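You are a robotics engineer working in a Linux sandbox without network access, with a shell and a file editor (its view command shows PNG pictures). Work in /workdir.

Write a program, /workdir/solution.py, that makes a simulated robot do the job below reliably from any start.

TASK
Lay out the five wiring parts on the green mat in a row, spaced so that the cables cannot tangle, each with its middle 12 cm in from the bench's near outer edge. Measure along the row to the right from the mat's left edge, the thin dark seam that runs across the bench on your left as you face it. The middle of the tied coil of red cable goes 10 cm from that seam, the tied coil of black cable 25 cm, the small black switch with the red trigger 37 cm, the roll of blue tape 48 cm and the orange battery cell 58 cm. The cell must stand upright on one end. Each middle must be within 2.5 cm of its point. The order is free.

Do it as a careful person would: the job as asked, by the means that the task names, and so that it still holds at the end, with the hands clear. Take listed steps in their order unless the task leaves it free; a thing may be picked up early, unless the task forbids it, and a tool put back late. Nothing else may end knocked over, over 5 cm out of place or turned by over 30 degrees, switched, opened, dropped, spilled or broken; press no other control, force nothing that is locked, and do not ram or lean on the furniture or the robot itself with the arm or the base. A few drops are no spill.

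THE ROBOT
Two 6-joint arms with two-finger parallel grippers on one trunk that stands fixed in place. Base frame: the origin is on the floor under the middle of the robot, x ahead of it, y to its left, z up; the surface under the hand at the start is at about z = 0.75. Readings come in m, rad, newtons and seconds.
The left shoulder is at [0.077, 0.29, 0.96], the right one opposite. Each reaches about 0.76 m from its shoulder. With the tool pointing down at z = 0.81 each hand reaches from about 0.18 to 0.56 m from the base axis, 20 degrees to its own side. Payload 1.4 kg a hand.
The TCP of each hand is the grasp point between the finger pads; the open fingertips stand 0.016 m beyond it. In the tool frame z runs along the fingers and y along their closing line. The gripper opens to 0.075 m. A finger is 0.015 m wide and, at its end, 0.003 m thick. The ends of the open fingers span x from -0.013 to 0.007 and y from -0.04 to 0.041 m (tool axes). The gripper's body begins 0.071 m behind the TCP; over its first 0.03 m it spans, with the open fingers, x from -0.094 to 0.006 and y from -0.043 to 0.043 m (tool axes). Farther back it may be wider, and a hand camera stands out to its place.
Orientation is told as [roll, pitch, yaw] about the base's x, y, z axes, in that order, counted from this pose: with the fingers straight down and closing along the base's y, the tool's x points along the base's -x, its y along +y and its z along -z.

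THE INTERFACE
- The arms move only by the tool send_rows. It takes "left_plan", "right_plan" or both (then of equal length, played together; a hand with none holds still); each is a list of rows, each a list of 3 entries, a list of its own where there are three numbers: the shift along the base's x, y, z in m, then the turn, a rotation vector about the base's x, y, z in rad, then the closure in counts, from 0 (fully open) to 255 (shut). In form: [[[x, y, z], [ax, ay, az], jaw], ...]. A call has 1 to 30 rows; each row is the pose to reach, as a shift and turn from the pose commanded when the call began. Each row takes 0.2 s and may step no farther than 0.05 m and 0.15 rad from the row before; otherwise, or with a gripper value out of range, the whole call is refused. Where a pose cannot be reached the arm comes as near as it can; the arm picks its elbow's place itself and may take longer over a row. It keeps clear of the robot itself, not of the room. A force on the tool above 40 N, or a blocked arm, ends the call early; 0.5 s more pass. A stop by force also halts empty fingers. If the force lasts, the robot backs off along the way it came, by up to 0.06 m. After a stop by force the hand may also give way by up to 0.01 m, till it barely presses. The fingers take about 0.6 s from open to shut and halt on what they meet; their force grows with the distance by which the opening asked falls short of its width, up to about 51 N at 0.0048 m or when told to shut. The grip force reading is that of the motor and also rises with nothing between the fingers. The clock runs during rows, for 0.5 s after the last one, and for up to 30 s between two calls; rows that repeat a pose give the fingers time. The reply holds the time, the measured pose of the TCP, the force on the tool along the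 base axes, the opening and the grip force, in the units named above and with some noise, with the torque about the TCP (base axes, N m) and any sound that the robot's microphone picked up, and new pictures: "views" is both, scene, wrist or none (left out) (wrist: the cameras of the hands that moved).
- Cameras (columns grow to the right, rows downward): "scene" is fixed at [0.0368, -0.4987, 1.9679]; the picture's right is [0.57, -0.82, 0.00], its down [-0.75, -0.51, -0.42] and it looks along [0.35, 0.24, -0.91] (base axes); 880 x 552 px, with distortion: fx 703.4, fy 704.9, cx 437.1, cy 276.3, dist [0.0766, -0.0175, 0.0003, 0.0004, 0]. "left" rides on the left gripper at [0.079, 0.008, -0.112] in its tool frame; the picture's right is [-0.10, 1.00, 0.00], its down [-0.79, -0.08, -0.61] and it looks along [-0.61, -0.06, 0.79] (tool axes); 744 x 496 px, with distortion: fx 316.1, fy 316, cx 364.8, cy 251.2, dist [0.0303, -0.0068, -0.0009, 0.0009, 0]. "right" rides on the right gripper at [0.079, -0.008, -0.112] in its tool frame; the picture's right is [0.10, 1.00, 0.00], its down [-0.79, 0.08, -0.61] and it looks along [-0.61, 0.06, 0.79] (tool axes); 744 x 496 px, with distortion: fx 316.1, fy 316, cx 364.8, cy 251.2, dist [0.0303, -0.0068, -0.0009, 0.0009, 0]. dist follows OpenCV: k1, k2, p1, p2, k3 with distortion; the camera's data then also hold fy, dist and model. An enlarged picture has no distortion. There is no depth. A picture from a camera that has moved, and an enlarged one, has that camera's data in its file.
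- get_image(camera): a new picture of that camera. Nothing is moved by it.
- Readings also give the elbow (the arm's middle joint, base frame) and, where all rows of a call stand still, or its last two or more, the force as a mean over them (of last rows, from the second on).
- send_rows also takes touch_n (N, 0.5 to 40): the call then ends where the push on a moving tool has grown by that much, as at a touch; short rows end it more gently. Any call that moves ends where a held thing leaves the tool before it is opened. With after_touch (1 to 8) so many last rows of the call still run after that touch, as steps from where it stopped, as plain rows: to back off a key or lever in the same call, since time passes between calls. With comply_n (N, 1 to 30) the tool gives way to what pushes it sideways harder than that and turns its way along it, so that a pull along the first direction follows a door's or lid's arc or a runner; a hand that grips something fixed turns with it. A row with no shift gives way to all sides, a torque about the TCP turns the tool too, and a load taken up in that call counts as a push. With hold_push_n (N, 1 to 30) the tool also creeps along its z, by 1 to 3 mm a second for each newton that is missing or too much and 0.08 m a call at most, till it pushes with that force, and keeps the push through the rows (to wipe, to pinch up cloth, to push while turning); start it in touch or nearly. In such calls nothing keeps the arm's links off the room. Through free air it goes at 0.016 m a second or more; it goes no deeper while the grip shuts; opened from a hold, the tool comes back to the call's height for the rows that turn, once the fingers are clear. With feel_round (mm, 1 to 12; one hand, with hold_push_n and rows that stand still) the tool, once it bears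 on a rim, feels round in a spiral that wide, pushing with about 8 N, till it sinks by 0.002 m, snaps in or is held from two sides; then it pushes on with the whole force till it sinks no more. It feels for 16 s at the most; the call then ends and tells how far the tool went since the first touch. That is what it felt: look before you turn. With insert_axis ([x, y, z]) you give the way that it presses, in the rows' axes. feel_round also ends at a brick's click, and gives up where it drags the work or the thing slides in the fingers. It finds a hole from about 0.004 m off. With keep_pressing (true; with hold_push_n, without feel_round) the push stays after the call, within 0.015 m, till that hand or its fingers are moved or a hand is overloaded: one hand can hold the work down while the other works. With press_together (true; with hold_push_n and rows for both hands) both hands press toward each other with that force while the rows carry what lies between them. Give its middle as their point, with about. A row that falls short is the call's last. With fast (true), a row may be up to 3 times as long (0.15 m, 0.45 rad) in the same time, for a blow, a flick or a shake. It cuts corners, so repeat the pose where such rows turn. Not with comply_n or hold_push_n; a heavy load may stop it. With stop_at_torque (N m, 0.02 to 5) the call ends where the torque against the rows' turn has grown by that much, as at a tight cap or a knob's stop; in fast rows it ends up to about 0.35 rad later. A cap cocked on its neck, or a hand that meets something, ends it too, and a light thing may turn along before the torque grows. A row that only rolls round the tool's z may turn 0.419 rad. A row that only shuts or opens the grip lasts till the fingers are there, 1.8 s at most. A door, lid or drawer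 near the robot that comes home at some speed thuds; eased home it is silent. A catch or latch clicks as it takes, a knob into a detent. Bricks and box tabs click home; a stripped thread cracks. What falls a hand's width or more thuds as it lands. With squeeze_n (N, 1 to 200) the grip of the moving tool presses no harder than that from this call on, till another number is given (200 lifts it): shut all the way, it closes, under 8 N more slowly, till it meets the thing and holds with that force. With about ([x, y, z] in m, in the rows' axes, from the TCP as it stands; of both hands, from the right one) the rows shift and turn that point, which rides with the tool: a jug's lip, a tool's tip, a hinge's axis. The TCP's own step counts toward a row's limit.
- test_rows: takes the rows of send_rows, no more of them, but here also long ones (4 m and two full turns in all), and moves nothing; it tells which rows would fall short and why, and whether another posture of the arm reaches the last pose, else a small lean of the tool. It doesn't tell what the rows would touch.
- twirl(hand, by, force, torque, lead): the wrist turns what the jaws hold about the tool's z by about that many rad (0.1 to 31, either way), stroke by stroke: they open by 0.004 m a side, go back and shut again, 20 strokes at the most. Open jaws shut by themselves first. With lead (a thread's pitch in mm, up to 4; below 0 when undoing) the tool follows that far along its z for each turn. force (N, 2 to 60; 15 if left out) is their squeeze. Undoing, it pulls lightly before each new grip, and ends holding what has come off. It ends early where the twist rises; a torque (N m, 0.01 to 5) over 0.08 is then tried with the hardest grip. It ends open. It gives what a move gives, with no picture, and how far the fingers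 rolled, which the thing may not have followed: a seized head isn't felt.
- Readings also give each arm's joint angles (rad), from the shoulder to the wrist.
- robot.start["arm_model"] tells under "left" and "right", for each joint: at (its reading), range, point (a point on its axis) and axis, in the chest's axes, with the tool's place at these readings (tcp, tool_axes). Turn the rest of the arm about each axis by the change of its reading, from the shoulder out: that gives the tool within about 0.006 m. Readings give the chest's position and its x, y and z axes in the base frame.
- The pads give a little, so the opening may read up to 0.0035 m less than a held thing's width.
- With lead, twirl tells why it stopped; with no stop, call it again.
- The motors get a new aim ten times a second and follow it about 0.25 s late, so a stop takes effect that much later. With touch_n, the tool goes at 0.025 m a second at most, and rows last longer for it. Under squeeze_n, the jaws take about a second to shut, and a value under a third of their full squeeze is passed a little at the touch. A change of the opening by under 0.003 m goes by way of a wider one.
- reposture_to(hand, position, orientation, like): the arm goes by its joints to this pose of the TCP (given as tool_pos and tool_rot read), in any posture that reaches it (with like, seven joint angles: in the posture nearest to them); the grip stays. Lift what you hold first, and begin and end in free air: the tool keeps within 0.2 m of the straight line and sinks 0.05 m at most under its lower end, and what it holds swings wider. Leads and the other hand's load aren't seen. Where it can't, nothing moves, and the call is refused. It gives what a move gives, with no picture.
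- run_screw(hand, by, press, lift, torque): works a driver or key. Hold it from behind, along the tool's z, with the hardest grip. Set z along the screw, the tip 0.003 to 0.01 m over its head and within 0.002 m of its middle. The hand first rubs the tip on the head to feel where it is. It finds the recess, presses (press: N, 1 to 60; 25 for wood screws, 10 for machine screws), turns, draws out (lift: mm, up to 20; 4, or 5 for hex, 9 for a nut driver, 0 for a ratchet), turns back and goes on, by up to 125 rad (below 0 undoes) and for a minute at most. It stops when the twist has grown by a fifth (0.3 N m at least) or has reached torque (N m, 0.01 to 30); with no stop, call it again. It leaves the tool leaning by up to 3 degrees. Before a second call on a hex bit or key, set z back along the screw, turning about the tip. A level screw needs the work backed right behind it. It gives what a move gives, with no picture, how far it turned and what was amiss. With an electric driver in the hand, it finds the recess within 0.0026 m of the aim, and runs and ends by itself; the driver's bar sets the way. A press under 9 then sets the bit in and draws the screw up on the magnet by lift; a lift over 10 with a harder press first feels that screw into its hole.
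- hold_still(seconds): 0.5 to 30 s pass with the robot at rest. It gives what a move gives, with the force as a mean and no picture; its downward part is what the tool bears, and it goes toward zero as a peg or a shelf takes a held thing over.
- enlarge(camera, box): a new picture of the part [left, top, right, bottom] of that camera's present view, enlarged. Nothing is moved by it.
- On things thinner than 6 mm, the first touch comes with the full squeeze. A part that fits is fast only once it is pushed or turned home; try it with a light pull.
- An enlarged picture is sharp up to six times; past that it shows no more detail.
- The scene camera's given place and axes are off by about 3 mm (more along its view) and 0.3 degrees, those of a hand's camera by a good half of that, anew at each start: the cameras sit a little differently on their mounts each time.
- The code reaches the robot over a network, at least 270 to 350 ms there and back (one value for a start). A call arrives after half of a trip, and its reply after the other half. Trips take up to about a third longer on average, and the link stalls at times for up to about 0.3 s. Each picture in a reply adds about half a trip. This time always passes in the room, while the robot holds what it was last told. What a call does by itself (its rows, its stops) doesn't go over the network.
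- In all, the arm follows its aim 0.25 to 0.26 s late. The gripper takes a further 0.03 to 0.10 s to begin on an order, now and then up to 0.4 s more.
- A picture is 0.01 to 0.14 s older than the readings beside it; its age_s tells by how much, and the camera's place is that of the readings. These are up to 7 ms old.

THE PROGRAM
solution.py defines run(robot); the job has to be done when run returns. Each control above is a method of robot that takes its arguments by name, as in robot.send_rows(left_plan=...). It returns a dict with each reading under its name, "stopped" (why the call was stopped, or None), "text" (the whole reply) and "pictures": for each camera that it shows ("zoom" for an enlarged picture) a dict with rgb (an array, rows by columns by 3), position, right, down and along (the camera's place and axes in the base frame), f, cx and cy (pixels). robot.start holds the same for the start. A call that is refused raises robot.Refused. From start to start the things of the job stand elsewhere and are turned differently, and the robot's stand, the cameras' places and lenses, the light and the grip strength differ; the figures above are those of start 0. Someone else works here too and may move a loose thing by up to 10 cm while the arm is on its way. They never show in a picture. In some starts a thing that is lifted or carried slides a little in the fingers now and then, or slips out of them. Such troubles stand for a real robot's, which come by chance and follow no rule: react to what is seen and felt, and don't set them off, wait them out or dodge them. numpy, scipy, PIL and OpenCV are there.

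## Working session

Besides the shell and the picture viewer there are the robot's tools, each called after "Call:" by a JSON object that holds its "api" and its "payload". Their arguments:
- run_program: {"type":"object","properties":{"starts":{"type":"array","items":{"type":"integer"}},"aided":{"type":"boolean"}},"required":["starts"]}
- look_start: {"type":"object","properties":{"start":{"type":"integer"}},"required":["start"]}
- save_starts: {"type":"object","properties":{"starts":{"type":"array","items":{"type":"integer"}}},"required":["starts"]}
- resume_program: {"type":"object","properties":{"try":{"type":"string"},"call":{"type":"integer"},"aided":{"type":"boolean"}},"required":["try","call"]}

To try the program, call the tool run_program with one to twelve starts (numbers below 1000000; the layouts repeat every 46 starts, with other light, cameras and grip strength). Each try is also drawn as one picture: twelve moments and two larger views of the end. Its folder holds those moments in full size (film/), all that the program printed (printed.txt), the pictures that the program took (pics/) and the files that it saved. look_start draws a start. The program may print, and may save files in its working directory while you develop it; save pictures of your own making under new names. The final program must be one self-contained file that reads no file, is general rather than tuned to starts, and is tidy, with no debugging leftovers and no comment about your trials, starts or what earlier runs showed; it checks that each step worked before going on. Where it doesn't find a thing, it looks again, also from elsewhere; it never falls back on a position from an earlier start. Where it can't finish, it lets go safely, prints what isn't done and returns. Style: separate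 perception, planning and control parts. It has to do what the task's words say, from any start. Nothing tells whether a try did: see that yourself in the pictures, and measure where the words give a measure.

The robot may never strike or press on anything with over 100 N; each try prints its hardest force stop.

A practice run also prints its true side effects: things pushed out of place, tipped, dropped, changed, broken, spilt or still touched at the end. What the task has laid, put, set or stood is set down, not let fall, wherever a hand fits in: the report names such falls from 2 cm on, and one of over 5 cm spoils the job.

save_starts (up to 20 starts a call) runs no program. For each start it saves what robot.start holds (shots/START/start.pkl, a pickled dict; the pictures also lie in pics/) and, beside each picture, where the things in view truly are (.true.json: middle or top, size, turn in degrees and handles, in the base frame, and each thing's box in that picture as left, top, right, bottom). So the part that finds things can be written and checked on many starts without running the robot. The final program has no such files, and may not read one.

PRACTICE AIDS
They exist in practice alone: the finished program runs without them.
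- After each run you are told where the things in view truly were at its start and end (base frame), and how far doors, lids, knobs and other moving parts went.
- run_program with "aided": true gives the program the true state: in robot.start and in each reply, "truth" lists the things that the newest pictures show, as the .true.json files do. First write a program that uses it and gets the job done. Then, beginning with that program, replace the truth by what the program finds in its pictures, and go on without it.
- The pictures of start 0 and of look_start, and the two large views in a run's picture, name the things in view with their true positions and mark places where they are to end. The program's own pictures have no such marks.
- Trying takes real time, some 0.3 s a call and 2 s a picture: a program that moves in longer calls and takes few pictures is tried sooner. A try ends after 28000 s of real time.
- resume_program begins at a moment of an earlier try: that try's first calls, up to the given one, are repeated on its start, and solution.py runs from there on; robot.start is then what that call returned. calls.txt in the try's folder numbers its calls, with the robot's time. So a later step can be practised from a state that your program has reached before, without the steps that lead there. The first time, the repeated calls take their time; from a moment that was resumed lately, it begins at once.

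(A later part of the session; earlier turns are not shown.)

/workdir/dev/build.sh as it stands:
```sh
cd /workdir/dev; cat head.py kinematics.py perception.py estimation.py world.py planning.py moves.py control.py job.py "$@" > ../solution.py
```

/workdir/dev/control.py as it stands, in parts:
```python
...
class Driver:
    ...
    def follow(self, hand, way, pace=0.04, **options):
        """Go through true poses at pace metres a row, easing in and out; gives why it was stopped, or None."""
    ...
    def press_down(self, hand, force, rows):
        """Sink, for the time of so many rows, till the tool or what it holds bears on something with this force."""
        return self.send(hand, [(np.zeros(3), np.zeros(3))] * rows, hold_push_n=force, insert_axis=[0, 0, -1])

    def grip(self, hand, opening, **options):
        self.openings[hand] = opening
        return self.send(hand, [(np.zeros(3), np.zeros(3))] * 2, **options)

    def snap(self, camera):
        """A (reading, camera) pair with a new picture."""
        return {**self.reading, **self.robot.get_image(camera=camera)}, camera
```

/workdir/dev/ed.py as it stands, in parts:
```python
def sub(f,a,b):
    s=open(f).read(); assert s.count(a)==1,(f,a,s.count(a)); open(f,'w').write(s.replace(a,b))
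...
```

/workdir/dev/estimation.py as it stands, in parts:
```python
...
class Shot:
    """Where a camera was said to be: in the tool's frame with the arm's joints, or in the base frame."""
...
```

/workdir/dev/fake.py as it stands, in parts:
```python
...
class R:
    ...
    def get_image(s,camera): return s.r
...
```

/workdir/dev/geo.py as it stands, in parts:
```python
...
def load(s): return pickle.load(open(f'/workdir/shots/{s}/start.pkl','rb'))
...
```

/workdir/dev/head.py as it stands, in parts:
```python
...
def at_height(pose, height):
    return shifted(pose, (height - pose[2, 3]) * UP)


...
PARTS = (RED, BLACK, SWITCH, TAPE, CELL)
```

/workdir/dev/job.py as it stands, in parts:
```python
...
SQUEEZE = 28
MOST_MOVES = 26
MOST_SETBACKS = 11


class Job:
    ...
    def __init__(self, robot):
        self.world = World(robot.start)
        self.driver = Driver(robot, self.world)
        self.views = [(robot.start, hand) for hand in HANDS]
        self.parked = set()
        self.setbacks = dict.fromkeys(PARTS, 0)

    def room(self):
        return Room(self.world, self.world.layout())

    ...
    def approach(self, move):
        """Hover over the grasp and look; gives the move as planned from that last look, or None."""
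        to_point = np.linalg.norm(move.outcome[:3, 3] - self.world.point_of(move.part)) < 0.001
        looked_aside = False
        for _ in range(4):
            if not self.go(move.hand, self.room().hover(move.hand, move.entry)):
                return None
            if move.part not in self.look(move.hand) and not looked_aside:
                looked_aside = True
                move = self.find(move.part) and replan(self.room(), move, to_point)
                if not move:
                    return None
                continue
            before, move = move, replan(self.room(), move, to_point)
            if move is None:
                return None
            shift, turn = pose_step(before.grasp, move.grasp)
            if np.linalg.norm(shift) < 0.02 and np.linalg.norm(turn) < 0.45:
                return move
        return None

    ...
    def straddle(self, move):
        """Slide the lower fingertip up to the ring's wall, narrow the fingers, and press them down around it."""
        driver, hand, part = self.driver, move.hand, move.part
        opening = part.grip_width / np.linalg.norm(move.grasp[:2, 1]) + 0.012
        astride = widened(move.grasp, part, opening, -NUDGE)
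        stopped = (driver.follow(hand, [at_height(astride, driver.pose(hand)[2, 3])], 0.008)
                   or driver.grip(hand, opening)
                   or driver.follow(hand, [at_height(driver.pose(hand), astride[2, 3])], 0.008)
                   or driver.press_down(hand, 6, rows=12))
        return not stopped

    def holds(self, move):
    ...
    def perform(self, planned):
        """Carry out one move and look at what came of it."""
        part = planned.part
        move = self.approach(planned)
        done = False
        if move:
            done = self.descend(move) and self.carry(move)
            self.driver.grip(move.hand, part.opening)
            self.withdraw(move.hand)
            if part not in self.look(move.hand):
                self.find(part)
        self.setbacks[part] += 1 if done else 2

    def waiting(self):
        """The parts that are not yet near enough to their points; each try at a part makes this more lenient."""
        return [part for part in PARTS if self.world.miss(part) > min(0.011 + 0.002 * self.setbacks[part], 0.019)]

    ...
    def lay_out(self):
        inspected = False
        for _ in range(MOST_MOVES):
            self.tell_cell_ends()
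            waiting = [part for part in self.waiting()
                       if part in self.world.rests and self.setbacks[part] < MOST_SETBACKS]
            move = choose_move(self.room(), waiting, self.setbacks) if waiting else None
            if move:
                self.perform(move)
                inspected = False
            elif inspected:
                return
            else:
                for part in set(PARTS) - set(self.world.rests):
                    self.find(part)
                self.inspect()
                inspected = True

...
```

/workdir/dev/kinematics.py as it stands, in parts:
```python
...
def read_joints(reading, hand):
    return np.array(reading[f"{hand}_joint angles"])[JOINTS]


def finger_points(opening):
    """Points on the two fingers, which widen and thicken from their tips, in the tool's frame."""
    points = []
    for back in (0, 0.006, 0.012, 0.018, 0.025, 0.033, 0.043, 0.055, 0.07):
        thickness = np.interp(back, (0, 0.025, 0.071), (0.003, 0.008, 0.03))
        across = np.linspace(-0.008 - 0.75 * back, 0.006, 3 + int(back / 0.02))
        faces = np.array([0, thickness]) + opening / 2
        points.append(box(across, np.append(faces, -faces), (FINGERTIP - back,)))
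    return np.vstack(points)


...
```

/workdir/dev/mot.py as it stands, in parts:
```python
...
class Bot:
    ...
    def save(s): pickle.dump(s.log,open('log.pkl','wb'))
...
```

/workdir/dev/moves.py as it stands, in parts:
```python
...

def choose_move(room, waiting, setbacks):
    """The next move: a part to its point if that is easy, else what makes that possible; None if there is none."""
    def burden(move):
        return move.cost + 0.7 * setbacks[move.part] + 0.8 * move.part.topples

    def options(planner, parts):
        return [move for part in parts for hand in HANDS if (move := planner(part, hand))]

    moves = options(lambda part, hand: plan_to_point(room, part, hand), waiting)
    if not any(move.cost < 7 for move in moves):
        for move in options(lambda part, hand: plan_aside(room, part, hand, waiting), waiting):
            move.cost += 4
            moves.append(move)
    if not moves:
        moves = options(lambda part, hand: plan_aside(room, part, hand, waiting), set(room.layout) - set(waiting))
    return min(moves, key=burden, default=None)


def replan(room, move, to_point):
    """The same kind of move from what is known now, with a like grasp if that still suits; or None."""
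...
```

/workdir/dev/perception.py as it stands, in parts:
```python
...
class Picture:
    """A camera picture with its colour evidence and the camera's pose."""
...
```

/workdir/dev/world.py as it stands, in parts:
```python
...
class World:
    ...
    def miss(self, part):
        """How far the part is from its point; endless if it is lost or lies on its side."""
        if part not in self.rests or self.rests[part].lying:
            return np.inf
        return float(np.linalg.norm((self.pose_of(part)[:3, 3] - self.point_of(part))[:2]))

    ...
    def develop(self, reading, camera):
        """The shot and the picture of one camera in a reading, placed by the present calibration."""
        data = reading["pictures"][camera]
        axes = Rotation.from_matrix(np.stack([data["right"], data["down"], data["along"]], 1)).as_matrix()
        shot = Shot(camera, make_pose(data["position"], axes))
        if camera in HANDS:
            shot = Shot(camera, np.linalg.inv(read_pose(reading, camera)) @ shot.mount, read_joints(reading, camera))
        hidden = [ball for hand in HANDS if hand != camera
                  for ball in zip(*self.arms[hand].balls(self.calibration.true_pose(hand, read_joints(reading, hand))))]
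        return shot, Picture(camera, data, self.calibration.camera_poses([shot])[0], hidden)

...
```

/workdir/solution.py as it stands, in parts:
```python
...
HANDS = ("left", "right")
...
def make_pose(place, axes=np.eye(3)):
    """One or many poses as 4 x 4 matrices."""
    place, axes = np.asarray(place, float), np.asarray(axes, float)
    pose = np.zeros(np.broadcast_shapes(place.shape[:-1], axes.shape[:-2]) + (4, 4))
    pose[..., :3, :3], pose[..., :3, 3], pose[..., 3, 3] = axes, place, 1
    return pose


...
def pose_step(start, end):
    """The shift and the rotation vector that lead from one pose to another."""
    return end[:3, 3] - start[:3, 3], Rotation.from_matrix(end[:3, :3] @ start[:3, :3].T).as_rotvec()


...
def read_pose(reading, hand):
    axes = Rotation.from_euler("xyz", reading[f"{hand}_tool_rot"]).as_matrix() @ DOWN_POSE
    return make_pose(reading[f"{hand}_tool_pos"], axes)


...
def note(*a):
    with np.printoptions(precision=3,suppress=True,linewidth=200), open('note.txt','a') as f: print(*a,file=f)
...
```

```bash
cd /workdir; for d in runs/028_start* runs/026* runs/027*; do awk '/^APPROACHED/{lean=($0~/LEAN/); a=$0} /^DESCEND/{ if(lean) {print d, $2,$3,$4,$5,$6,$7, "|", substr(a,12,45)} }' d=$(basename $d) $d/note.txt; done; grep -h -A3 "send.* 12 d" runs/028*/note.txt | grep -A1 -E "DESCEND True" | grep -v -E '^--' | cut -c1-170
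```

```text
028_start1 True [19. -1.2 -4.7]   | black coil left LEAN cost 3.0 tilt 37 lean -3
028_start11 False [ 7.3 0.2 41.5]  | black coil right LEAN cost 3.1 tilt 35 lean 3
028_start11 True [17.5 2.5 -5.9]   | black coil right LEAN cost 3.1 tilt 37 lean 3
028_start154 False [17. -0.5 -0.8]   | black coil left LEAN cost 4.0 tilt 45 lean -4
028_start154 True [19.9 -1.3 -1.4]   | black coil left LEAN cost 4.5 tilt 47 lean -4
028_start16 True [17.7 -3. -0.2]   | black coil left LEAN cost 3.9 tilt 44 lean -4
028_start17 True [23. 3.7 -1.6]   | tape right LEAN cost 4.5 tilt 36 lean -36 lif
028_start191 False [ 0.9 0.8 25.5]  | black coil left LEAN cost 4.1 tilt 45 lean -4
028_start191 False [14.8 -2. -1.6]   | black coil left LEAN cost 4.1 tilt 45 lean -4
028_start191 True [20.5 -1.3 -3.8]   | black coil left LEAN cost 4.1 tilt 45 lean -4
028_start61 True [20.7 -2.8 -4.8]   | black coil left LEAN cost 3.5 tilt 38 lean -3
028_start7 True [19. -1.6 -6. ]  | black coil left LEAN cost 4.0 tilt 43 lean -4
026_start145 True [22.4 -5.4 -4. ]  | black coil left LEAN cost 4.5 tilt 44 lean -4
027_start53 True [18.4 -1. -4.9]   | black coil left LEAN cost 3.9 tilt 45 lean -4
DESCEND True [19.  -1.2 -4.7]
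   send l 2 d [0. 0. 0.] err [ 1.3 -1.3  2.4] deg 0.5 at [0.71  0.104 0.771] F [6.0, 0.0, 4.8] w 0.027 26.6 squeeze_n 
DESCEND True [17.5  2.5 -5.9]
   send r 2 d [0. 0. 0.] err [-1.5  0.8  2.9] deg 0.9 at [ 0.679 -0.001  0.77 ] F [1.1, 1.3, 6.0] w 0.0258 28.2 squeeze_n 
DESCEND True [19.9 -1.3 -1.4]
   send l 2 d [0. 0. 0.] err [ 2.6 -1.2  1.3] deg 1.0 at [0.753 0.125 0.774] F [0.8, 0.4, 4.1] w 0.0285 24.4 squeeze_n 
DESCEND True [17.7 -3.  -0.2]
   send l 2 d [0. 0. 0.] err [ 4.2 -2.2  4.9] deg 1.3 at [0.74  0.121 0.778] F [-10.5, 2.8, 6.4] w 0.0244 24.3 squeeze_n 
DESCEND True [23.   3.7 -1.6]
   send r 2 d [0. 0. 0.] err [ 5.1 -0.6  4. ] deg 1.8 at [ 0.743 -0.222  0.774] F [11.4, 2.1, 3.0] w 0.016 27.6 squeeze_n 
DESCEND True [20.5 -1.3 -3.8]
   send l 2 d [0. 0. 0.] err [ 0.6 -0.6 -0.6] deg 0.2 at [0.727 0.044 0.769] F [-11.0, 3.0, 6.3] w 0.0304 28.8 squeeze_n 
DESCEND True [20.7 -2.8 -4.8]
   send l 2 d [0. 0. 0.] err [0.5 0.  1.6] deg 0.4 at [0.687 0.046 0.77 ] F [-2.7, 1.8, 6.3] w 0.0281 25.7 squeeze_n 
DESCEND True [19.  -1.6 -6. ]
   send l 2 d [0. 0. 0.] err [2.4 0.4 3. ] deg 1.0 at [0.726 0.048 0.77 ] F [0.4, -0.4, 5.1] w 0.0268 24.2 squeeze_n 
```

```bash
cd /workdir; grep -v '^   send' runs/028_start17/note.txt | cut -c1-170 | sed -n 7,60p; grep -v '^   send' runs/028_start1/note.txt | cut -c1-170 | tail -28
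```

```text
views 14
CHOSE red coil left  cost 1.0 tilt 10 lean 0 lift 25 grasp [0.52  0.178 0.772] to [0.473 0.219] 2.4s
  look left red[547 173]e[3 5] #14
APPROACHED red coil left  cost 1.0 tilt 10 lean 0 lift 25 grasp [0.519 0.177 0.772] to [0.473 0.218]
DESCEND True [-1.2  1.3 -2.7]
CARRY True
  look left red[477 221]e[2 4] cel[404  43]e[3 4] #15
PERFORMED red coil miss 0.006
CHOSE cell right  cost 0.4 tilt 0 lean 0 lift 15 grasp [0.403 0.044 0.802] to [ 0.472 -0.262] 1.4s
  look right bla[556 -79]e[3 2] cel[404  42]e[3 3] #16
APPROACHED cell right  cost 0.4 tilt 0 lean 0 lift 15 grasp [0.403 0.044 0.802] to [ 0.472 -0.263]
DESCEND True [0.9 1.4 0.6]
CARRY True
  look right tap[ 759 -213]e[2 2] cel[ 476 -261]e[2 2] #17
PERFORMED cell miss 0.004
CHOSE black coil right  cost 1.4 tilt 20 lean -0 lift 25 grasp [ 0.531 -0.083  0.771] to [0.473 0.067] 2.9s
  look right red[469 182]e[ -6 -35] bla[539 -95]e[-14 -14] #18
  look right bla[555 -81]e[2 0] #19
  look right bla[556 -81]e[3 0] #20
APPROACHED black coil right  cost 5.6 tilt 30 lean 0 lift 25 grasp [ 0.581 -0.087  0.771] to [0.473 0.067]
DESCEND True [-0.  -0.5 -2.7]
CARRY True
  look right bla[476  68]e[4 4] tap[ 760 -213]e[3 2] #21
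PERFORMED black coil miss 0.004
CHOSE switch right  cost 1.2 tilt 15 lean 0 lift 25 grasp [ 0.418 -0.424  0.771] to [ 0.472 -0.052] 1.6s
  look right swi[ 421 -425]e[3 1] cel[ 476 -261]e[2 2] #22
APPROACHED switch right  cost 1.2 tilt 15 lean 0 lift 25 grasp [ 0.417 -0.424  0.771] to [ 0.472 -0.052]
DESCEND True [-0.8  0.4 -0.7]
CARRY True
  look right bla[475  69]e[3 5] swi[477 -49]e[3 5] #23
PERFORMED switch miss 0.006
CHOSE red coil left  cost 0.9 tilt 10 lean 0 lift 25 grasp [0.441 0.181 0.772] to [0.473 0.218] 0.5s
  look left red[477 221]e[2 4] bla[475  68]e[3 4] swi[477 -50]e[3 4] #24
  look left red[477 222]e[2 5] bla[475  68]e[3 4] swi[477 -50]e[3 4] #25
APPROACHED red coil left  cost 1.0 tilt 10 lean 0 lift 25 grasp [0.451 0.207 0.772] to [0.473 0.218]
DESCEND True [-0.1  0.9  0. ]
CARRY True
  look left red[475 218]e[2 5] #26
PERFORMED red coil miss 0.002
CHOSE tape right LEAN cost 4.5 tilt 36 lean -36 lift 25 grasp [ 0.715 -0.225  0.771] to [ 0.472 -0.162] 0.2s
  look right tap[ 760 -213]e[3 2] #27
APPROACHED tape right LEAN cost 4.5 tilt 36 lean -36 lift 25 grasp [ 0.715 -0.225  0.771] to [ 0.472 -0.162]
DESCEND True [23.   3.7 -1.6]
CARRY True
  look right bla[476  68]e[4 4] swi[477 -50]e[3 4] tap[ 487 -160]e[1 2] #28
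PERFORMED tape miss 0.015
CHOSE tape right  cost 1.4 tilt 10 lean 0 lift 25 grasp [ 0.45  -0.163  0.771] to [ 0.472 -0.162] 0.1s
  look right bla[475  68]e[3 4] swi[477 -49]e[3 5] tap[ 488 -160]e[2 2] #29
APPROACHED tape right  cost 1.4 tilt 10 lean 0 lift 25 grasp [ 0.451 -0.163  0.771] to [ 0.472 -0.162]
DESCEND True [ 0.3  0.1 -0.5]
CARRY True
  look right bla[475  68]e[3 4] swi[477 -49]e[3 5] tap[ 481 -159]e[2 2] #30
PERFORMED tape miss 0.010
  look right swi[477 -50]e[3 4] tap[ 482 -160]e[3 1] cel[ 475 -262]e[1 1] #31
CARRY True
  look left bla[429  57]e[ 2 -3] #21
PERFORMED black coil miss 0.009
CHOSE tape right  cost 3.1 tilt 40 lean 0 lift 25 grasp [ 0.674 -0.154  0.77 ] to [ 0.422 -0.167] 0.2s
  look right tap[ 698 -184]e[ 1 -3] #22
APPROACHED tape right  cost 3.0 tilt 40 lean 0 lift 25 grasp [ 0.674 -0.155  0.77 ] to [ 0.422 -0.167]
DESCEND True [ 0.8  0.  -0.1]
CARRY True
  look right red[423 211]e[ 2 -2] bla[428  58]e[ 1 -2] #23
  look right red[424 211]e[ 3 -2] bla[429  58]e[ 2 -2] swi[430 -57]e[ 1 -5] tap[405 -89]e[6 3] cel[ 424 -267]e[ 1 -4] #24
FIND tape True
PERFORMED tape miss 0.080
CHOSE tape right  cost 2.0 tilt 10 lean 0 lift 25 grasp [ 0.371 -0.073  0.771] to [ 0.422 -0.167] 1.3s
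  look right bla[428  58]e[ 1 -2] swi[430 -57]e[ 1 -5] tap[405 -88]e[6 4] #25
APPROACHED tape right  cost 2.0 tilt 10 lean 0 lift 25 grasp [ 0.371 -0.072  0.771] to [ 0.422 -0.168]
DESCEND True [ 0.6 -0.1  4.4]
CARRY True
  look right bla[428  58]e[ 1 -2] swi[430 -57]e[ 0 -5] tap[ 425 -159]e[ 1 -3] #26
PERFORMED tape miss 0.011
  look right bla[427  57]e[ 0 -3] swi[431 -56]e[ 1 -4] tap[ 425 -159]e[ 1 -3] cel[ 423 -267]e[ 0 -4] #27
  look left red[423 210]e[ 2 -3] bla[427  57]e[ 0 -3] swi[431 -56]e[ 1 -4] tap[ 425 -159]e[ 1 -3] #28
  look scene tap[ 424 -159]e[ 0 -3] cel[ 423 -267]e[ 0 -4] #29
EST bench [ 0.302  0.31  -0.   ] [0.3   0.315] True
    red coil [0.423 0.209 0.765] -277 False | true [0.421 0.213 0.765] 88.0 0
    black coil [0.427 0.056 0.765] 74 False | true [0.427 0.06  0.765] 80.0 0
    switch [ 0.432 -0.056  0.759] 29 False | true [ 0.43  -0.052  0.759] 29.0 0
    tape [ 0.424 -0.159  0.76 ] 0 False | true [ 0.424 -0.156  0.76 ] -44.0 0
    cell [ 0.423 -0.267  0.782] 0 False | true [ 0.423 -0.263  0.782] 66.0 0
```

```bash
cd /workdir; grep -n -B6 -A14 '#18' runs/028_start17/note.txt | cut -c1-200; echo; grep -n -B16 -A3 '#23' runs/028_start1/note.txt | cut -c1-200; ls runs/028_start17/pics | head -50
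```

```text
63-   send r 3 d [ 5.  2. 17.] err [ 0.6 -1.1 -2.3] deg 0.2 at [ 0.473 -0.262  0.857] F [1.7, 0.2, -1.8] w 0.062 0.1  
64-   send r 1 d [0. 2. 2.] err [-0.6 -0.7  0.1] deg 0.4 at [ 0.473 -0.261  0.859] F [2.7, -0.6, -2.2] w 0.0752 0.1  
65-  look right tap[ 759 -213]e[2 2] cel[ 476 -261]e[2 2] #17
66-PERFORMED cell miss 0.004
67-CHOSE black coil right  cost 1.4 tilt 20 lean -0 lift 25 grasp [ 0.531 -0.083  0.771] to [0.473 0.067] 2.9s
68-   send r 25 d [ 57. 184. -25.] err [-2.8 -4.3 -8. ] deg 4.0 at [ 0.529 -0.086  0.825] F [14.5, 5.1, -1.5] w 0.0752 0.0  
69:  look right red[469 182]e[ -6 -35] bla[539 -95]e[-14 -14] #18
70-   send r 3 d [ 36. -14.   7.] err [ 5.6  6.6 18.1] deg 3.0 at [ 0.569 -0.094  0.848] F [-13.0, -3.7, -2.6] w 0.0752 0.0  
71-  look right bla[555 -81]e[2 0] #19
72-   send r 3 d [ 11.   5. -17.] err [-0.2  0.2  0.6] deg 0.4 at [ 0.58  -0.088  0.831] F [-11.0, -2.7, -1.9] w 0.0752 0.0  
73-  look right bla[556 -81]e[3 0] #20
74-APPROACHED black coil right  cost 5.6 tilt 30 lean 0 lift 25 grasp [ 0.581 -0.087  0.771] to [0.473 0.067]
75-   send r 4 d [  1.   0. -27.] err [-0.4 -0.6 -2.7] deg 0.5 at [ 0.581 -0.088  0.801] F [-10.7, -2.1, 0.4] w 0.04 0.0  
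76-   send r 5 d [  0.   1. -30.] err [0.1 0.1 3.2] deg 0.2 at [ 0.581 -0.087  0.775] F [-7.3, -2.0, 0.1] w 0.04 0.1 touch_n 
77-   send r 1 d [-0. -1. -4.] err [-0.4  0.2 -3. ] deg 0.2 at [ 0.581 -0.088  0.768] F [1.7, 1.0, 0.9] w 0.04 0.1 touch_n 
78-DESCEND True [-0.  -0.5 -2.7]
79-   send r 2 d [0. 0. 0.] err [ 0.  -0.2  0.1] deg 0.2 at [ 0.58  -0.088  0.767] F [-4.5, -1.3, 1.1] w 0.0184 24.6 squeeze_n 
80-   send r 4 d [-0. -0. 25.] err [ -5.3  -2.2 -17.5] deg 1.4 at [ 0.575 -0.09   0.775] F [3.4, 1.4, -2.7] w 0.0184 29.7  
81-   send r 3 d [ 5.  2. 17.] err [ 6.6  2.  11.9] deg 1.2 at [ 0.588 -0.086  0.804] F [13.2, 4.2, -1.8] w 0.0184 29.5  
82-   send r 1 d [ -7.  -2. -13.] err [-6.  -2.2 -9.8] deg 1.6 at [ 0.574 -0.09   0.782] F [12.9, 4.0, -1.9] w 0.0184 28.8  
83-   send r 1 d [ 6.  2. 11.] err [2.  0.1 2.8] deg 0.5 at [ 0.582 -0.089  0.795] F [-11.2, -2.5, -1.7] w 0.018 29.5  

124-   send r 7 d [ 52.  -1. -34.] err [-0.4  1.  -3.5] deg 0.9 at [ 0.673 -0.153  0.798] F [2.2, 1.7, 0.2] w 0.0437 0.1  
125-   send r 5 d [  1.  -1. -29.] err [3.  0.4 5.2] deg 0.7 at [ 0.678 -0.154  0.776] F [0.9, 0.6, 2.0] w 0.0437 0.1 touch_n 
126-   send r 1 d [-3. -1. -5.] err [ 0.9  0.5 -0.2] deg 0.3 at [ 0.675 -0.155  0.77 ] F [-3.4, -0.4, 1.3] w 0.0437 0.1 touch_n 
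127-DESCEND True [ 0.8  0.  -0.1]
128-   send r 2 d [0. 0. 0.] err [ 1.4 -1.9 -0.4] deg 0.5 at [ 0.676 -0.157  0.769] F [-8.5, -1.0, 1.8] w 0.0152 29.0 squeeze_n 
129-   send r 4 d [ 0.  0. 25.] err [ -6.   -1.2 -22.1] deg 1.9 at [ 0.67  -0.158  0.772] F [5.3, 1.2, -4.1] w 0.0152 29.4  
130-   send r 3 d [ 6.  1. 21.] err [-3.1 -0.1 -0.7] deg 0.7 at [ 0.673 -0.156  0.793] F [2.9, 0.3, -2.4] w 0.0152 28.8  
131-   send r 11 d [-276.   15.   -1.] err [ 4.2 -1.8 11.7] deg 0.6 at [ 0.402 -0.14   0.805] F [3.9, 0.8, -1.3] w 0.0152 28.4  
132-   send r 1 d [ -4.   2. -11.] err [2.4 2.  7.5] deg 1.1 at [ 0.4   -0.136  0.801] F [1.0, 0.0, 2.6] w 0.0152 28.9  
133-   send r 6 d [ -0.  -0. -33.] err [13.9  8.7 14.1] deg 4.2 at [ 0.414 -0.127  0.784] F [-4.6, -2.7, 8.5] w 0.0152 29.1 touch_n 
134-   send r 7 d [0. 0. 0.] err [ 0.5  0.9 -0.3] deg 0.3 at [ 0.414 -0.126  0.783] F [-2.3, -1.7, 7.0] w 0.0152 28.4 hold_push_n insert_axis 
135-CARRY True
136-   send r 2 d [0. 0. 0.] err [ -7.6  -4.2 -10.3] deg 2.4 at [ 0.406 -0.13   0.772] F [-0.1, 1.1, 2.1] w 0.044 0.0  
137-   send r 5 d [ 0.  0. 60.] err [-10.5  -5.6 -13.1] deg 2.6 at [ 0.397 -0.135  0.82 ] F [0.8, -0.4, -4.4] w 0.044 0.1  
138-   send r 3 d [10.  5. 12.] err [-2.1 -1.8 -1.7] deg 0.7 at [ 0.404 -0.133  0.83 ] F [-1.6, -1.1, -4.3] w 0.044 0.1  
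139-   send r 1 d [2. 2. 2.] err [-0.3 -1.2  0.1] deg 0.4 at [ 0.405 -0.131  0.832] F [0.0, -1.5, -1.7] w 0.075 0.1  
140:  look right red[423 211]e[ 2 -2] bla[428  58]e[ 1 -2] #23
141-   send r 6 d [ -2. -41.  81.] err [3.3 3.3 7. ] deg 1.9 at [ 0.409 -0.17   0.914] F [-5.1, -2.2, -0.7] w 0.075 0.1  
142-  look right red[424 211]e[ 3 -2] bla[429  58]e[ 2 -2] swi[430 -57]e[ 1 -5] tap[405 -89]e[6 3] cel[ 424 -267]e[ 1 -4] #24
143-FIND tape True
000_left.json
000_left.png
000_right.json
000_right.png
000_scene.json
000_scene.png
004_left.json
004_left.png
006_left.json
006_left.png
009_left.json
009_left.png
011_left.json
011_left.png
014_left.json
014_left.png
016_left.json
016_left.png
020_right.json
020_right.png
023_right.json
023_right.png
025_right.json
025_right.png
028_right.json
028_right.png
030_right.json
030_right.png
033_scene.json
033_scene.png
036_left.json
036_left.png
056_left.json
056_left.png
060_right.json
060_right.png
078_right.json
078_right.png
081_right.json
081_right.png
083_right.json
083_right.png
085_right.json
085_right.png
105_right.json
105_right.png
108_right.json
108_right.png
125_right.json
125_right.png
```

```bash
cd /workdir; cat runs/028_start17/pics/081_right.json; echo; sed -n 78,86p runs/028_start17/calls.txt | cut -c1-200; ls runs/028_start1/film; grep -n "get_image" runs/028_start1/calls.txt | tail -9; python3 - <<'EOF'
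import pickle,numpy as np
L=pickle.load(open('runs/028_start17/log.pkl','rb'))
for i in (17,18,19):
    r,c=L[i]; print(i,r['t'],r['right_joint angles'],r['right_tool_rot'],r['pictures'][c].get('age_s'),r['text'][:200])
EOF
```

```text
{"position": [0.5383, -0.1951, 0.9122], "right": [-0.9954, -0.0859, -0.0443], "down": [-0.0825, 0.5167, 0.8522], "along": [-0.0504, 0.8519, -0.5214], "f": 316.1, "cx": 364.8, "cy": 251.2, "fy": 316.0, "dist": [0.0303, -0.0068, -0.0009, 0.0009, 0], "model": "radial", "age_s": 0.038}
78 161.9 s send_rows
79 164.1 s send_rows
80 165.5 s send_rows
81 167.3 s send_rows
82 168.7 s send_rows
83 170.2 s send_rows
84 170.5 s get_image
85 176.6 s send_rows
86 176.9 s get_image
00_0s.png
01_19s.png
02_38s.png
03_69s.png
04_86s.png
05_102s.png
06_120s.png
07_150s.png
08_181s.png
09_226s.png
10_268s.png
11_294s.png
103:103 208.1 s get_image
106:106 217.2 s get_image
121:121 243.7 s get_image
123:123 246.6 s get_image
125:125 251.0 s get_image
143:143 279.4 s get_image
145:145 282.8 s get_image
148:148 289.5 s get_image
150:150 293.3 s get_image
17 127.7 [-0.003, 0.653, 0.0, 1.433, 1.009, 1.566, 1.021] [0.044, -0.021, -1.024] 0.025 taken
18 137.2 [0.403, 1.047, 0.0, 0.838, 1.122, 1.239, -1.136] [0.017, -0.356, 1.56] 0.038 taken
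19 139.9 [0.363, 1.094, 0.0, 0.661, 1.141, 1.243, -1.162] [-0.106, -0.393, 1.586] 0.019 taken
```

View /workdir/runs/028_start1/film.png

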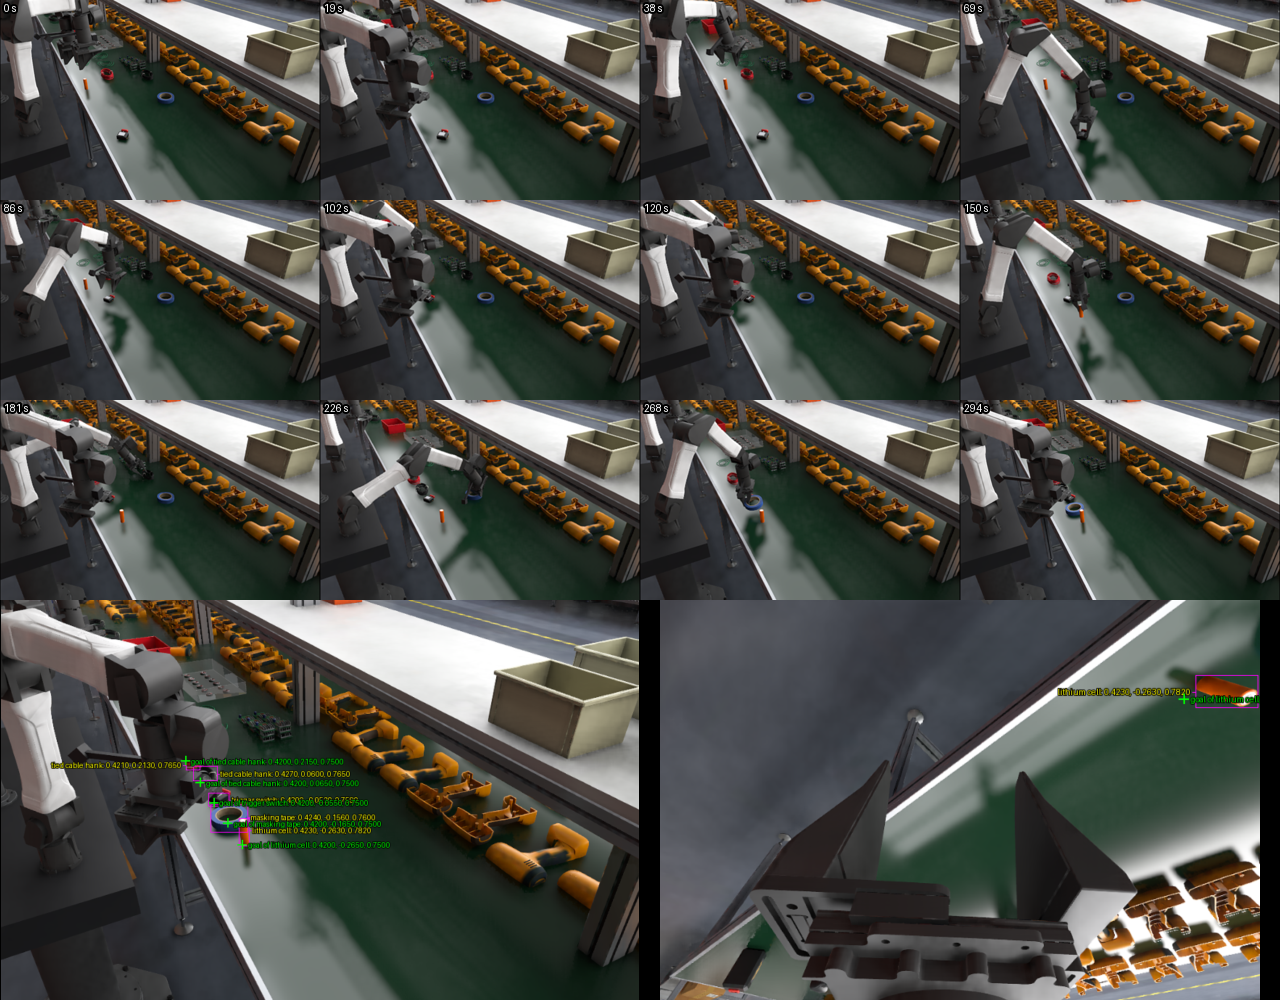

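```bash
cd /workdir; ls runs/028_start1/pics | grep png | tail -9; python3 - <<'EOF'
import pickle,numpy as np
from PIL import Image
A=pickle.load(open('runs/028_start1/log.pkl','rb')); B=pickle.load(open('runs/028_start17/log.pkl','rb'))
ims=[A[23],A[24],B[18],B[19]]
ims=[np.asarray(r['pictures'][c]['rgb']) for r,c in ims]
Image.fromarray(np.vstack([np.hstack(ims[:2]),np.hstack(ims[2:])])).save('dev/v1.png')
for i in (22,23,24,25):
    r,c=A[i]; print(i,[(t['name'],np.round(t['centre'],3),t.get('yaw'),t.get('tilt')) for t in r['truth'] if 'tape' in t['name']])
EOF
```

```text
129_left.png
133_right.png
150_right.png
152_right.png
154_right.png
174_right.png
177_right.png
180_left.png
182_scene.png
22 [('masking tape', array([ 0.697, -0.181,  0.76 ]), -56.0, 0)]
23 [('masking tape', array([ 0.399, -0.092,  0.77 ]), -60.0, 14)]
24 [('masking tape', array([ 0.399, -0.092,  0.77 ]), -60.0, 14)]
25 [('masking tape', array([ 0.399, -0.092,  0.77 ]), -60.0, 14)]
```

View /workdir/dev/v1.png

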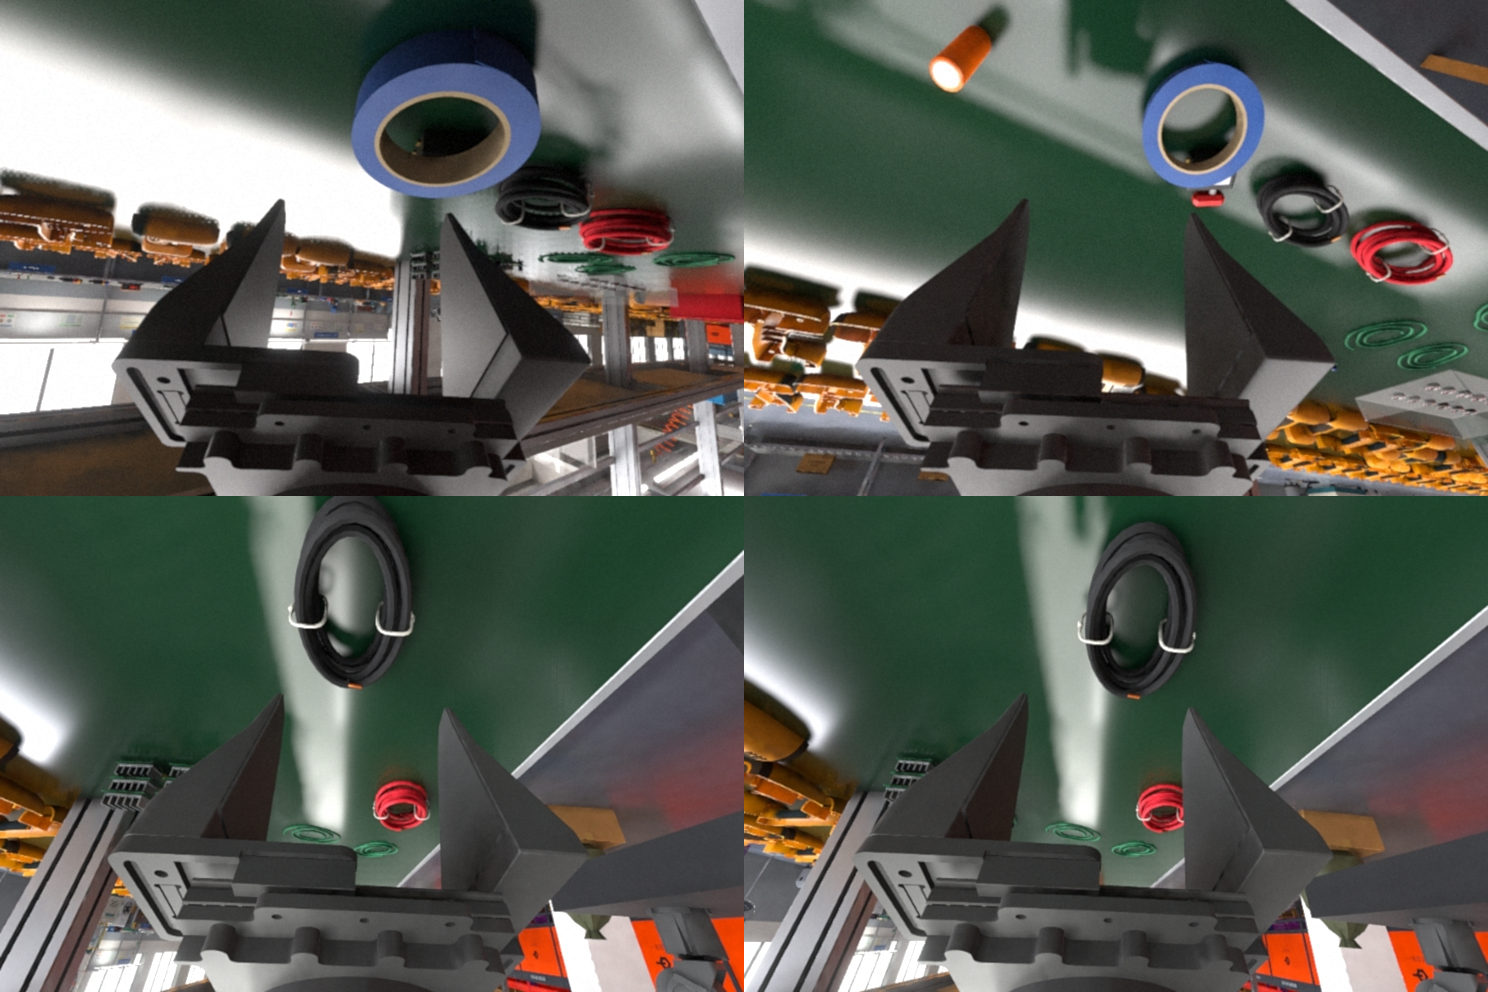

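```bash
cd /workdir/dev; python3 - <<'EOF'
import pickle,numpy as np,glob
exec(open('../solution.py').read().split('import pickle as _pk')[0])
np.set_printoptions(precision=4,suppress=True,linewidth=200)
B=pickle.load(open('../runs/028_start17/log.pkl','rb'))
for i in range(14,24):
    r,c=B[i]; d=r['pictures'][c]
    axes = Rotation.from_matrix(np.stack([d["right"], d["down"], d["along"]], 1)).as_matrix()
    m=np.linalg.inv(read_pose(r,c))@make_pose(d['position'],axes)
    print(i,c,r['t'],m[:3,3],Rotation.from_matrix(m[:3,:3]).as_rotvec(),r[c+'_tool_pos'],r[c+'_contact_force'],d['age_s'])
EOF
grep -n -B1 "#1[4-9]\|#2[0-3]" ../runs/028_start17/note.txt | grep send | cut -c1-150; sed -n 56,66p ../runs/028_start17/calls.txt
```

```text
14 left 63.9 [ 0.0794  0.0076 -0.1121] [-0.4978 -0.5476  1.6007] [0.5159, 0.1713, 0.8369] [-7.9, 2.2, 0.4] 0.036
15 left 89.7 [ 0.0791  0.0077 -0.1118] [-0.4988 -0.5478  1.6003] [0.4504, 0.2146, 0.8589] [4.3, 0.0, 0.0] 0.038
16 right 101.2 [ 0.0806 -0.0085 -0.1124] [-0.5346 -0.4838  1.4113] [0.3963, 0.0476, 0.8705] [-7.5, -6.1, 0.1] 0.026
17 right 127.7 [ 0.0783 -0.0079 -0.1122] [-0.5333 -0.4843  1.4156] [0.4718, -0.2625, 0.8608] [2.7, -0.6, -2.2] 0.025
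18 right 137.2 [ 0.0756 -0.0111 -0.1178] [-0.5227 -0.5048  1.3977] [0.5264, -0.0831, 0.8283] [14.5, 5.1, -1.5] 0.038
19 right 139.9 [ 0.0789 -0.0077 -0.1125] [-0.5328 -0.4825  1.4141] [0.5676, -0.091, 0.8535] [-13.0, -3.7, -2.6] 0.019
20 right 142.3 [ 0.0785 -0.0087 -0.1133] [-0.5308 -0.4869  1.4132] [0.5788, -0.0854, 0.8369] [-11.0, -2.7, -1.9] 0.026
21 right 170.2 [ 0.0789 -0.008  -0.1121] [-0.5327 -0.483   1.4153] [0.4668, 0.0528, 0.836] [-0.4, -0.8, -2.1] 0.02
22 right 176.6 [ 0.0792 -0.0079 -0.1123] [-0.5332 -0.4838  1.4139] [0.4226, -0.4307, 0.8497] [-1.9, 1.0, 2.5] 0.024
23 right 203.2 [ 0.0791 -0.0078 -0.1124] [-0.5326 -0.484   1.4152] [0.4692, -0.047, 0.8336] [-5.0, -2.3, -1.0] 0.015
23-   send l 20 d [ 319. -333. -164.] err [-2.2 -0.7  5. ] deg 0.5 at [0.518 0.177 0.837] F [-7.9, 2.2, 0.4] w 0.0752 0.1  
42-   send l 1 d [-2.  0.  1.] err [ 3.5 -1.4  4.5] deg 0.9 at [0.453 0.22  0.859] F [4.3, 0.0, 0.0] w 0.0752 0.2  
47-   send r 19 d [ 192.  552. -139.] err [-0.8 -2.3  5.2] deg 0.3 at [0.402 0.042 0.868] F [-7.5, -6.1, 0.1] w 0.0752 0.1  
64-   send r 1 d [0. 2. 2.] err [-0.6 -0.7  0.1] deg 0.4 at [ 0.473 -0.261  0.859] F [2.7, -0.6, -2.2] w 0.0752 0.1  
68-   send r 25 d [ 57. 184. -25.] err [-2.8 -4.3 -8. ] deg 4.0 at [ 0.529 -0.086  0.825] F [14.5, 5.1, -1.5] w 0.0752 0.0  
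70-   send r 3 d [ 36. -14.   7.] err [ 5.6  6.6 18.1] deg 3.0 at [ 0.569 -0.094  0.848] F [-13.0, -3.7, -2.6] w 0.0752 0.0  
72-   send r 3 d [ 11.   5. -17.] err [-0.2  0.2  0.6] deg 0.4 at [ 0.58  -0.088  0.831] F [-11.0, -2.7, -1.9] w 0.0752 0.0  
92-   send r 1 d [2. 0. 2.] err [0. 1. 2.] deg 0.3 at [0.473 0.047 0.829] F [-0.4, -0.8, -2.1] w 0.0752 0.1  
96-   send r 16 d [ -50. -484.   -2.] err [ 6.   0.4 16. ] deg 1.7 at [ 0.423 -0.424  0.846] F [-1.9, 1.0, 2.5] w 0.0752 0.0  
113-   send r 1 d [-0. -2. -0.] err [0.6 0.6 1.3] deg 0.0 at [ 0.472 -0.05   0.83 ] F [-5.0, -2.3, -1.0] w 0.0744 0.0  
56 121.4 s send_rows
57 123.4 s send_rows
58 125.2 s send_rows
59 126.7 s send_rows
60 127.7 s send_rows
61 128.0 s get_image
62 137.2 s send_rows
63 137.5 s get_image
64 139.9 s send_rows
65 140.2 s get_image
66 142.3 s send_rows
```

```bash
cd /workdir/dev; python3 - <<'EOF'
import pickle,numpy as np,glob,re
exec(open('../solution.py').read().split('import pickle as _pk')[0])
np.set_printoptions(precision=1,suppress=True,linewidth=200)
def mount(r,c):
    d=r['pictures'][c]
    axes = Rotation.from_matrix(np.stack([d["right"], d["down"], d["along"]], 1)).as_matrix()
    return np.linalg.inv(read_pose(r,c))@make_pose(d['position'],axes)
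rows=[]
for d in sorted(glob.glob('../runs/02[238]_start*')):
    try: B=pickle.load(open(d+'/log.pkl','rb'))
    except Exception as e: continue
    notes={int(l.split('#')[-1]):l for l in open(d+'/note.txt') if l.startswith('  look')}
    m0={c:mount(B[0][0],c) for c in HANDS}
    for i,(r,c) in enumerate(B):
        if c=='scene' or i<2: continue
        s,w=pose_step(m0[c],mount(r,c)); rows.append((np.linalg.norm(s)*1000,np.degrees(np.linalg.norm(w)),r['pictures'][c]['age_s'],d[8:],i,notes.get(i,'').strip()))
a=np.array([r[:3] for r in rows]); print(len(a),np.percentile(a*[1,10,100],[50,75,90,95,99,100],axis=0).T)
for r in sorted(rows,key=lambda r:-r[1])[:22]: print('%.1f %.2f %.3f'%r[:3],*r[3:])
EOF
```

```text
619 [[ 0.5  0.7  0.9  1.1  1.6  7. ]
 [ 1.   1.5  1.9  2.2  3.1 15.9]
 [ 4.6 10.3 12.1 12.7 13.5 14.2]]
7.0 1.59 0.038 028_start17 18 look right red[469 182]e[ -6 -35] bla[539 -95]e[-14 -14] #18
1.2 0.42 0.023 028_start16 18 look right red[474 267]e[0 4] bla[757 127]e[-1  1] cel[586  99]e[1 1] #18
0.1 0.38 0.116 028_start61 5 
1.9 0.36 0.052 023_start108 20 look right red[471 269]e[2 4] bla[762 128]e[4 2] cel[588 100]e[3 2] #20
1.2 0.36 0.030 023_start99 2 
0.9 0.35 0.133 028_start61 18 look right swi[ 373 -101]e[3 6] tap[ 632 -150]e[-2  5] cel[ 432 -129]e[1 5] #18
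0.5 0.31 0.043 023_start99 26 look left red[425 206]e[ 0 -2] bla[417  57]e[-2 -4] swi[426 -56]e[ 1 -4] tap[ 420 -169]e[ 1 -3] #26
0.4 0.29 0.027 028_start154 22 look left bla[757 127]e[-1  1] #22
1.1 0.28 0.031 028_start11 25 look right swi[426 -53]e[1 3] #25
1.9 0.28 0.026 028_start17 16 look right bla[556 -79]e[3 2] cel[404  42]e[3 3] #16
1.4 0.28 0.054 023_start47 25 look right tap[ 716 -230]e[-3  1] #25
1.9 0.28 0.037 028_start154 18 look right red[472 267]e[-1  2] bla[759 126]e[1 0] cel[585  99]e[0 1] #18
1.1 0.27 0.026 028_start17 20 look right bla[556 -81]e[3 0] #20
1.5 0.27 0.019 022_start53 23 look left bla[749  40]e[-17  -1] #23
1.1 0.27 0.033 028_start11 11 
1.2 0.27 0.030 022_start63 5 
1.6 0.27 0.135 022_start15 24 look left bla[741 105]e[-5  3] #24
0.6 0.26 0.115 022_start50 16 look left red[520 162]e[-1  7] bla[683 113]e[-6  2] cel[270 114]e[-2  2] #16
0.3 0.26 0.026 028_start11 22 look right bla[698   2]e[-4  2] #22
0.5 0.26 0.046 023_start99 24 look left bla[436  45]e[-2 -4] #24
1.1 0.26 0.024 023_start57 2 
0.5 0.25 0.029 028_start154 9 
```

```bash
cd /workdir/dev; cat > /tmp/e.py <<'EOF'
from ed import *
sub('kinematics.py','''def finger_points(opening):''','''def read_camera(reading, camera):
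    """A camera's pose as it is told: in the tool's frame for a hand's camera, else in the base frame."""
    data = reading["pictures"][camera]
    axes = Rotation.from_matrix(np.stack([data["right"], data["down"], data["along"]], 1)).as_matrix()
    pose = make_pose(data["position"], axes)
    return np.linalg.inv(read_pose(reading, camera)) @ pose if camera in HANDS else pose


def finger_points(opening):''')
sub('world.py','''        data = reading["pictures"][camera]
        axes = Rotation.from_matrix(np.stack([data["right"], data["down"], data["along"]], 1)).as_matrix()
        shot = Shot(camera, make_pose(data["position"], axes))
        if camera in HANDS:
            shot = Shot(camera, np.linalg.inv(read_pose(reading, camera)) @ shot.mount, read_joints(reading, camera))
''','''        shot = Shot(camera, read_camera(reading, camera), read_joints(reading, camera) if camera in HANDS else None)
''')
sub('world.py','''Picture(camera, data, self.calibration''','''Picture(camera, reading["pictures"][camera], self.calibration''')
sub('control.py','''        """A (reading, camera) pair with a new picture."""
        return {**self.reading, **self.robot.get_image(camera=camera)}, camera
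''','''        """A (reading, camera) pair with a new picture; it is taken again if the hand has moved since the reading."""
        for _ in range(3):
            reading = {**self.reading, **self.robot.get_image(camera=camera)}
            shift, turn = pose_step(read_camera(self.robot.start, camera), read_camera(reading, camera))
            if np.linalg.norm(shift) < 0.0035 and np.linalg.norm(turn) < 0.012:
                break
            self.reading = self.robot.hold_still(seconds=1.0)
        return reading, camera
''')
sub('job.py','''        self.setbacks = dict.fromkeys(PARTS, 0)
''','''        self.effort = dict.fromkeys(PARTS, 0)
        self.placings = dict.fromkeys(PARTS, 0)
''')
sub('job.py','''        self.setbacks[part] += 1 if done else 2
''','''        self.effort[part] += 1 if done else 2
        self.placings[part] += done
''')
sub('job.py','''each try at a part makes this more lenient."""
        return [part for part in PARTS if self.world.miss(part) > min(0.011 + 0.002 * self.setbacks[part], 0.019)]''','''each placing makes this more lenient."""
        return [part for part in PARTS if self.world.miss(part) > min(0.011 + 0.002 * self.placings[part], 0.018)]''')
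sub('job.py','''            waiting = [part for part in self.waiting()
                       if part in self.world.rests and self.setbacks[part] < MOST_SETBACKS]
            move = choose_move(self.room(), waiting, self.setbacks) if waiting else None''','''            waiting = [part for part in self.waiting() if part in self.world.rests and self.effort[part] < MOST_EFFORT]
            move = choose_move(self.room(), waiting, self.effort) if waiting else None''')
sub('job.py','''MOST_MOVES = 26
MOST_SETBACKS = 11
''','''MOST_MOVES = 30
# A part is given up at this effort; a move counts one, a failed move two.
MOST_EFFORT = 15
''')
sub('moves.py','def choose_move(room, waiting, setbacks):','def choose_move(room, waiting, effort):')
sub('moves.py','0.7 * setbacks[move.part]','0.7 * effort[move.part]')
sub('job.py','''                continue
            before, move = move, replan(self.room(), move, to_point)
''','''                continue
            if to_point and move.part not in self.waiting():
                return None
            before, move = move, replan(self.room(), move, to_point)
''')
sub('job.py','''gives the move as planned from that last look, or None."""''','''gives the move as planned from that last look, if it is still of use."""''')
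sub('job.py','''        stopped = (driver.follow(hand, [at_height(astride, driver.pose(hand)[2, 3])], 0.008)
                   or driver.grip(hand, opening)
                   or driver.follow(hand, [at_height(driver.pose(hand), astride[2, 3])], 0.008)
                   or driver.press_down(hand, 6, rows=12))
        return not stopped
''','''        if (driver.follow(hand, [at_height(astride, driver.pose(hand)[2, 3])], 0.008) or driver.grip(hand, opening)
                or driver.follow(hand, [at_height(driver.pose(hand), astride[2, 3])], 0.008)):
            return False
        driver.press_down(hand, 6, rows=12)
        return driver.pose(hand)[2, 3] < astride[2, 3] + 0.005
''')
EOF
PYTHONPATH=. python3 /tmp/e.py; awk 'length>120 {print FILENAME":"FNR": "length}' head.py kinematics.py perception.py estimation.py world.py planning.py moves.py control.py job.py; grep -n "def develop" -A8 world.py; python3 - <<'EOF'
import pickle
B=pickle.load(open('../runs/028_start17/log.pkl','rb')); print(list(B[0][0]['pictures']), list(B[0][0]['pictures']['scene']))
EOF
```

```text
69:    def develop(self, reading, camera):
70-        """The shot and the picture of one camera in a reading, placed by the present calibration."""
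71-        shot = Shot(camera, read_camera(reading, camera), read_joints(reading, camera) if camera in HANDS else None)
72-        hidden = [ball for hand in HANDS if hand != camera
73-                  for ball in zip(*self.arms[hand].balls(self.calibration.true_pose(hand, read_joints(reading, hand))))]
74-        return shot, Picture(camera, reading["pictures"][camera], self.calibration.camera_poses([shot])[0], hidden)
75-
76-    def record(self, number, picture, target, place, blur):
77-        """Add a bearing; blur is how well the target's place is defined."""
['scene', 'right', 'left'] ['position', 'right', 'down', 'along', 'f', 'cx', 'cy', 'fy', 'dist', 'model', 'age_s', 'rgb']
```

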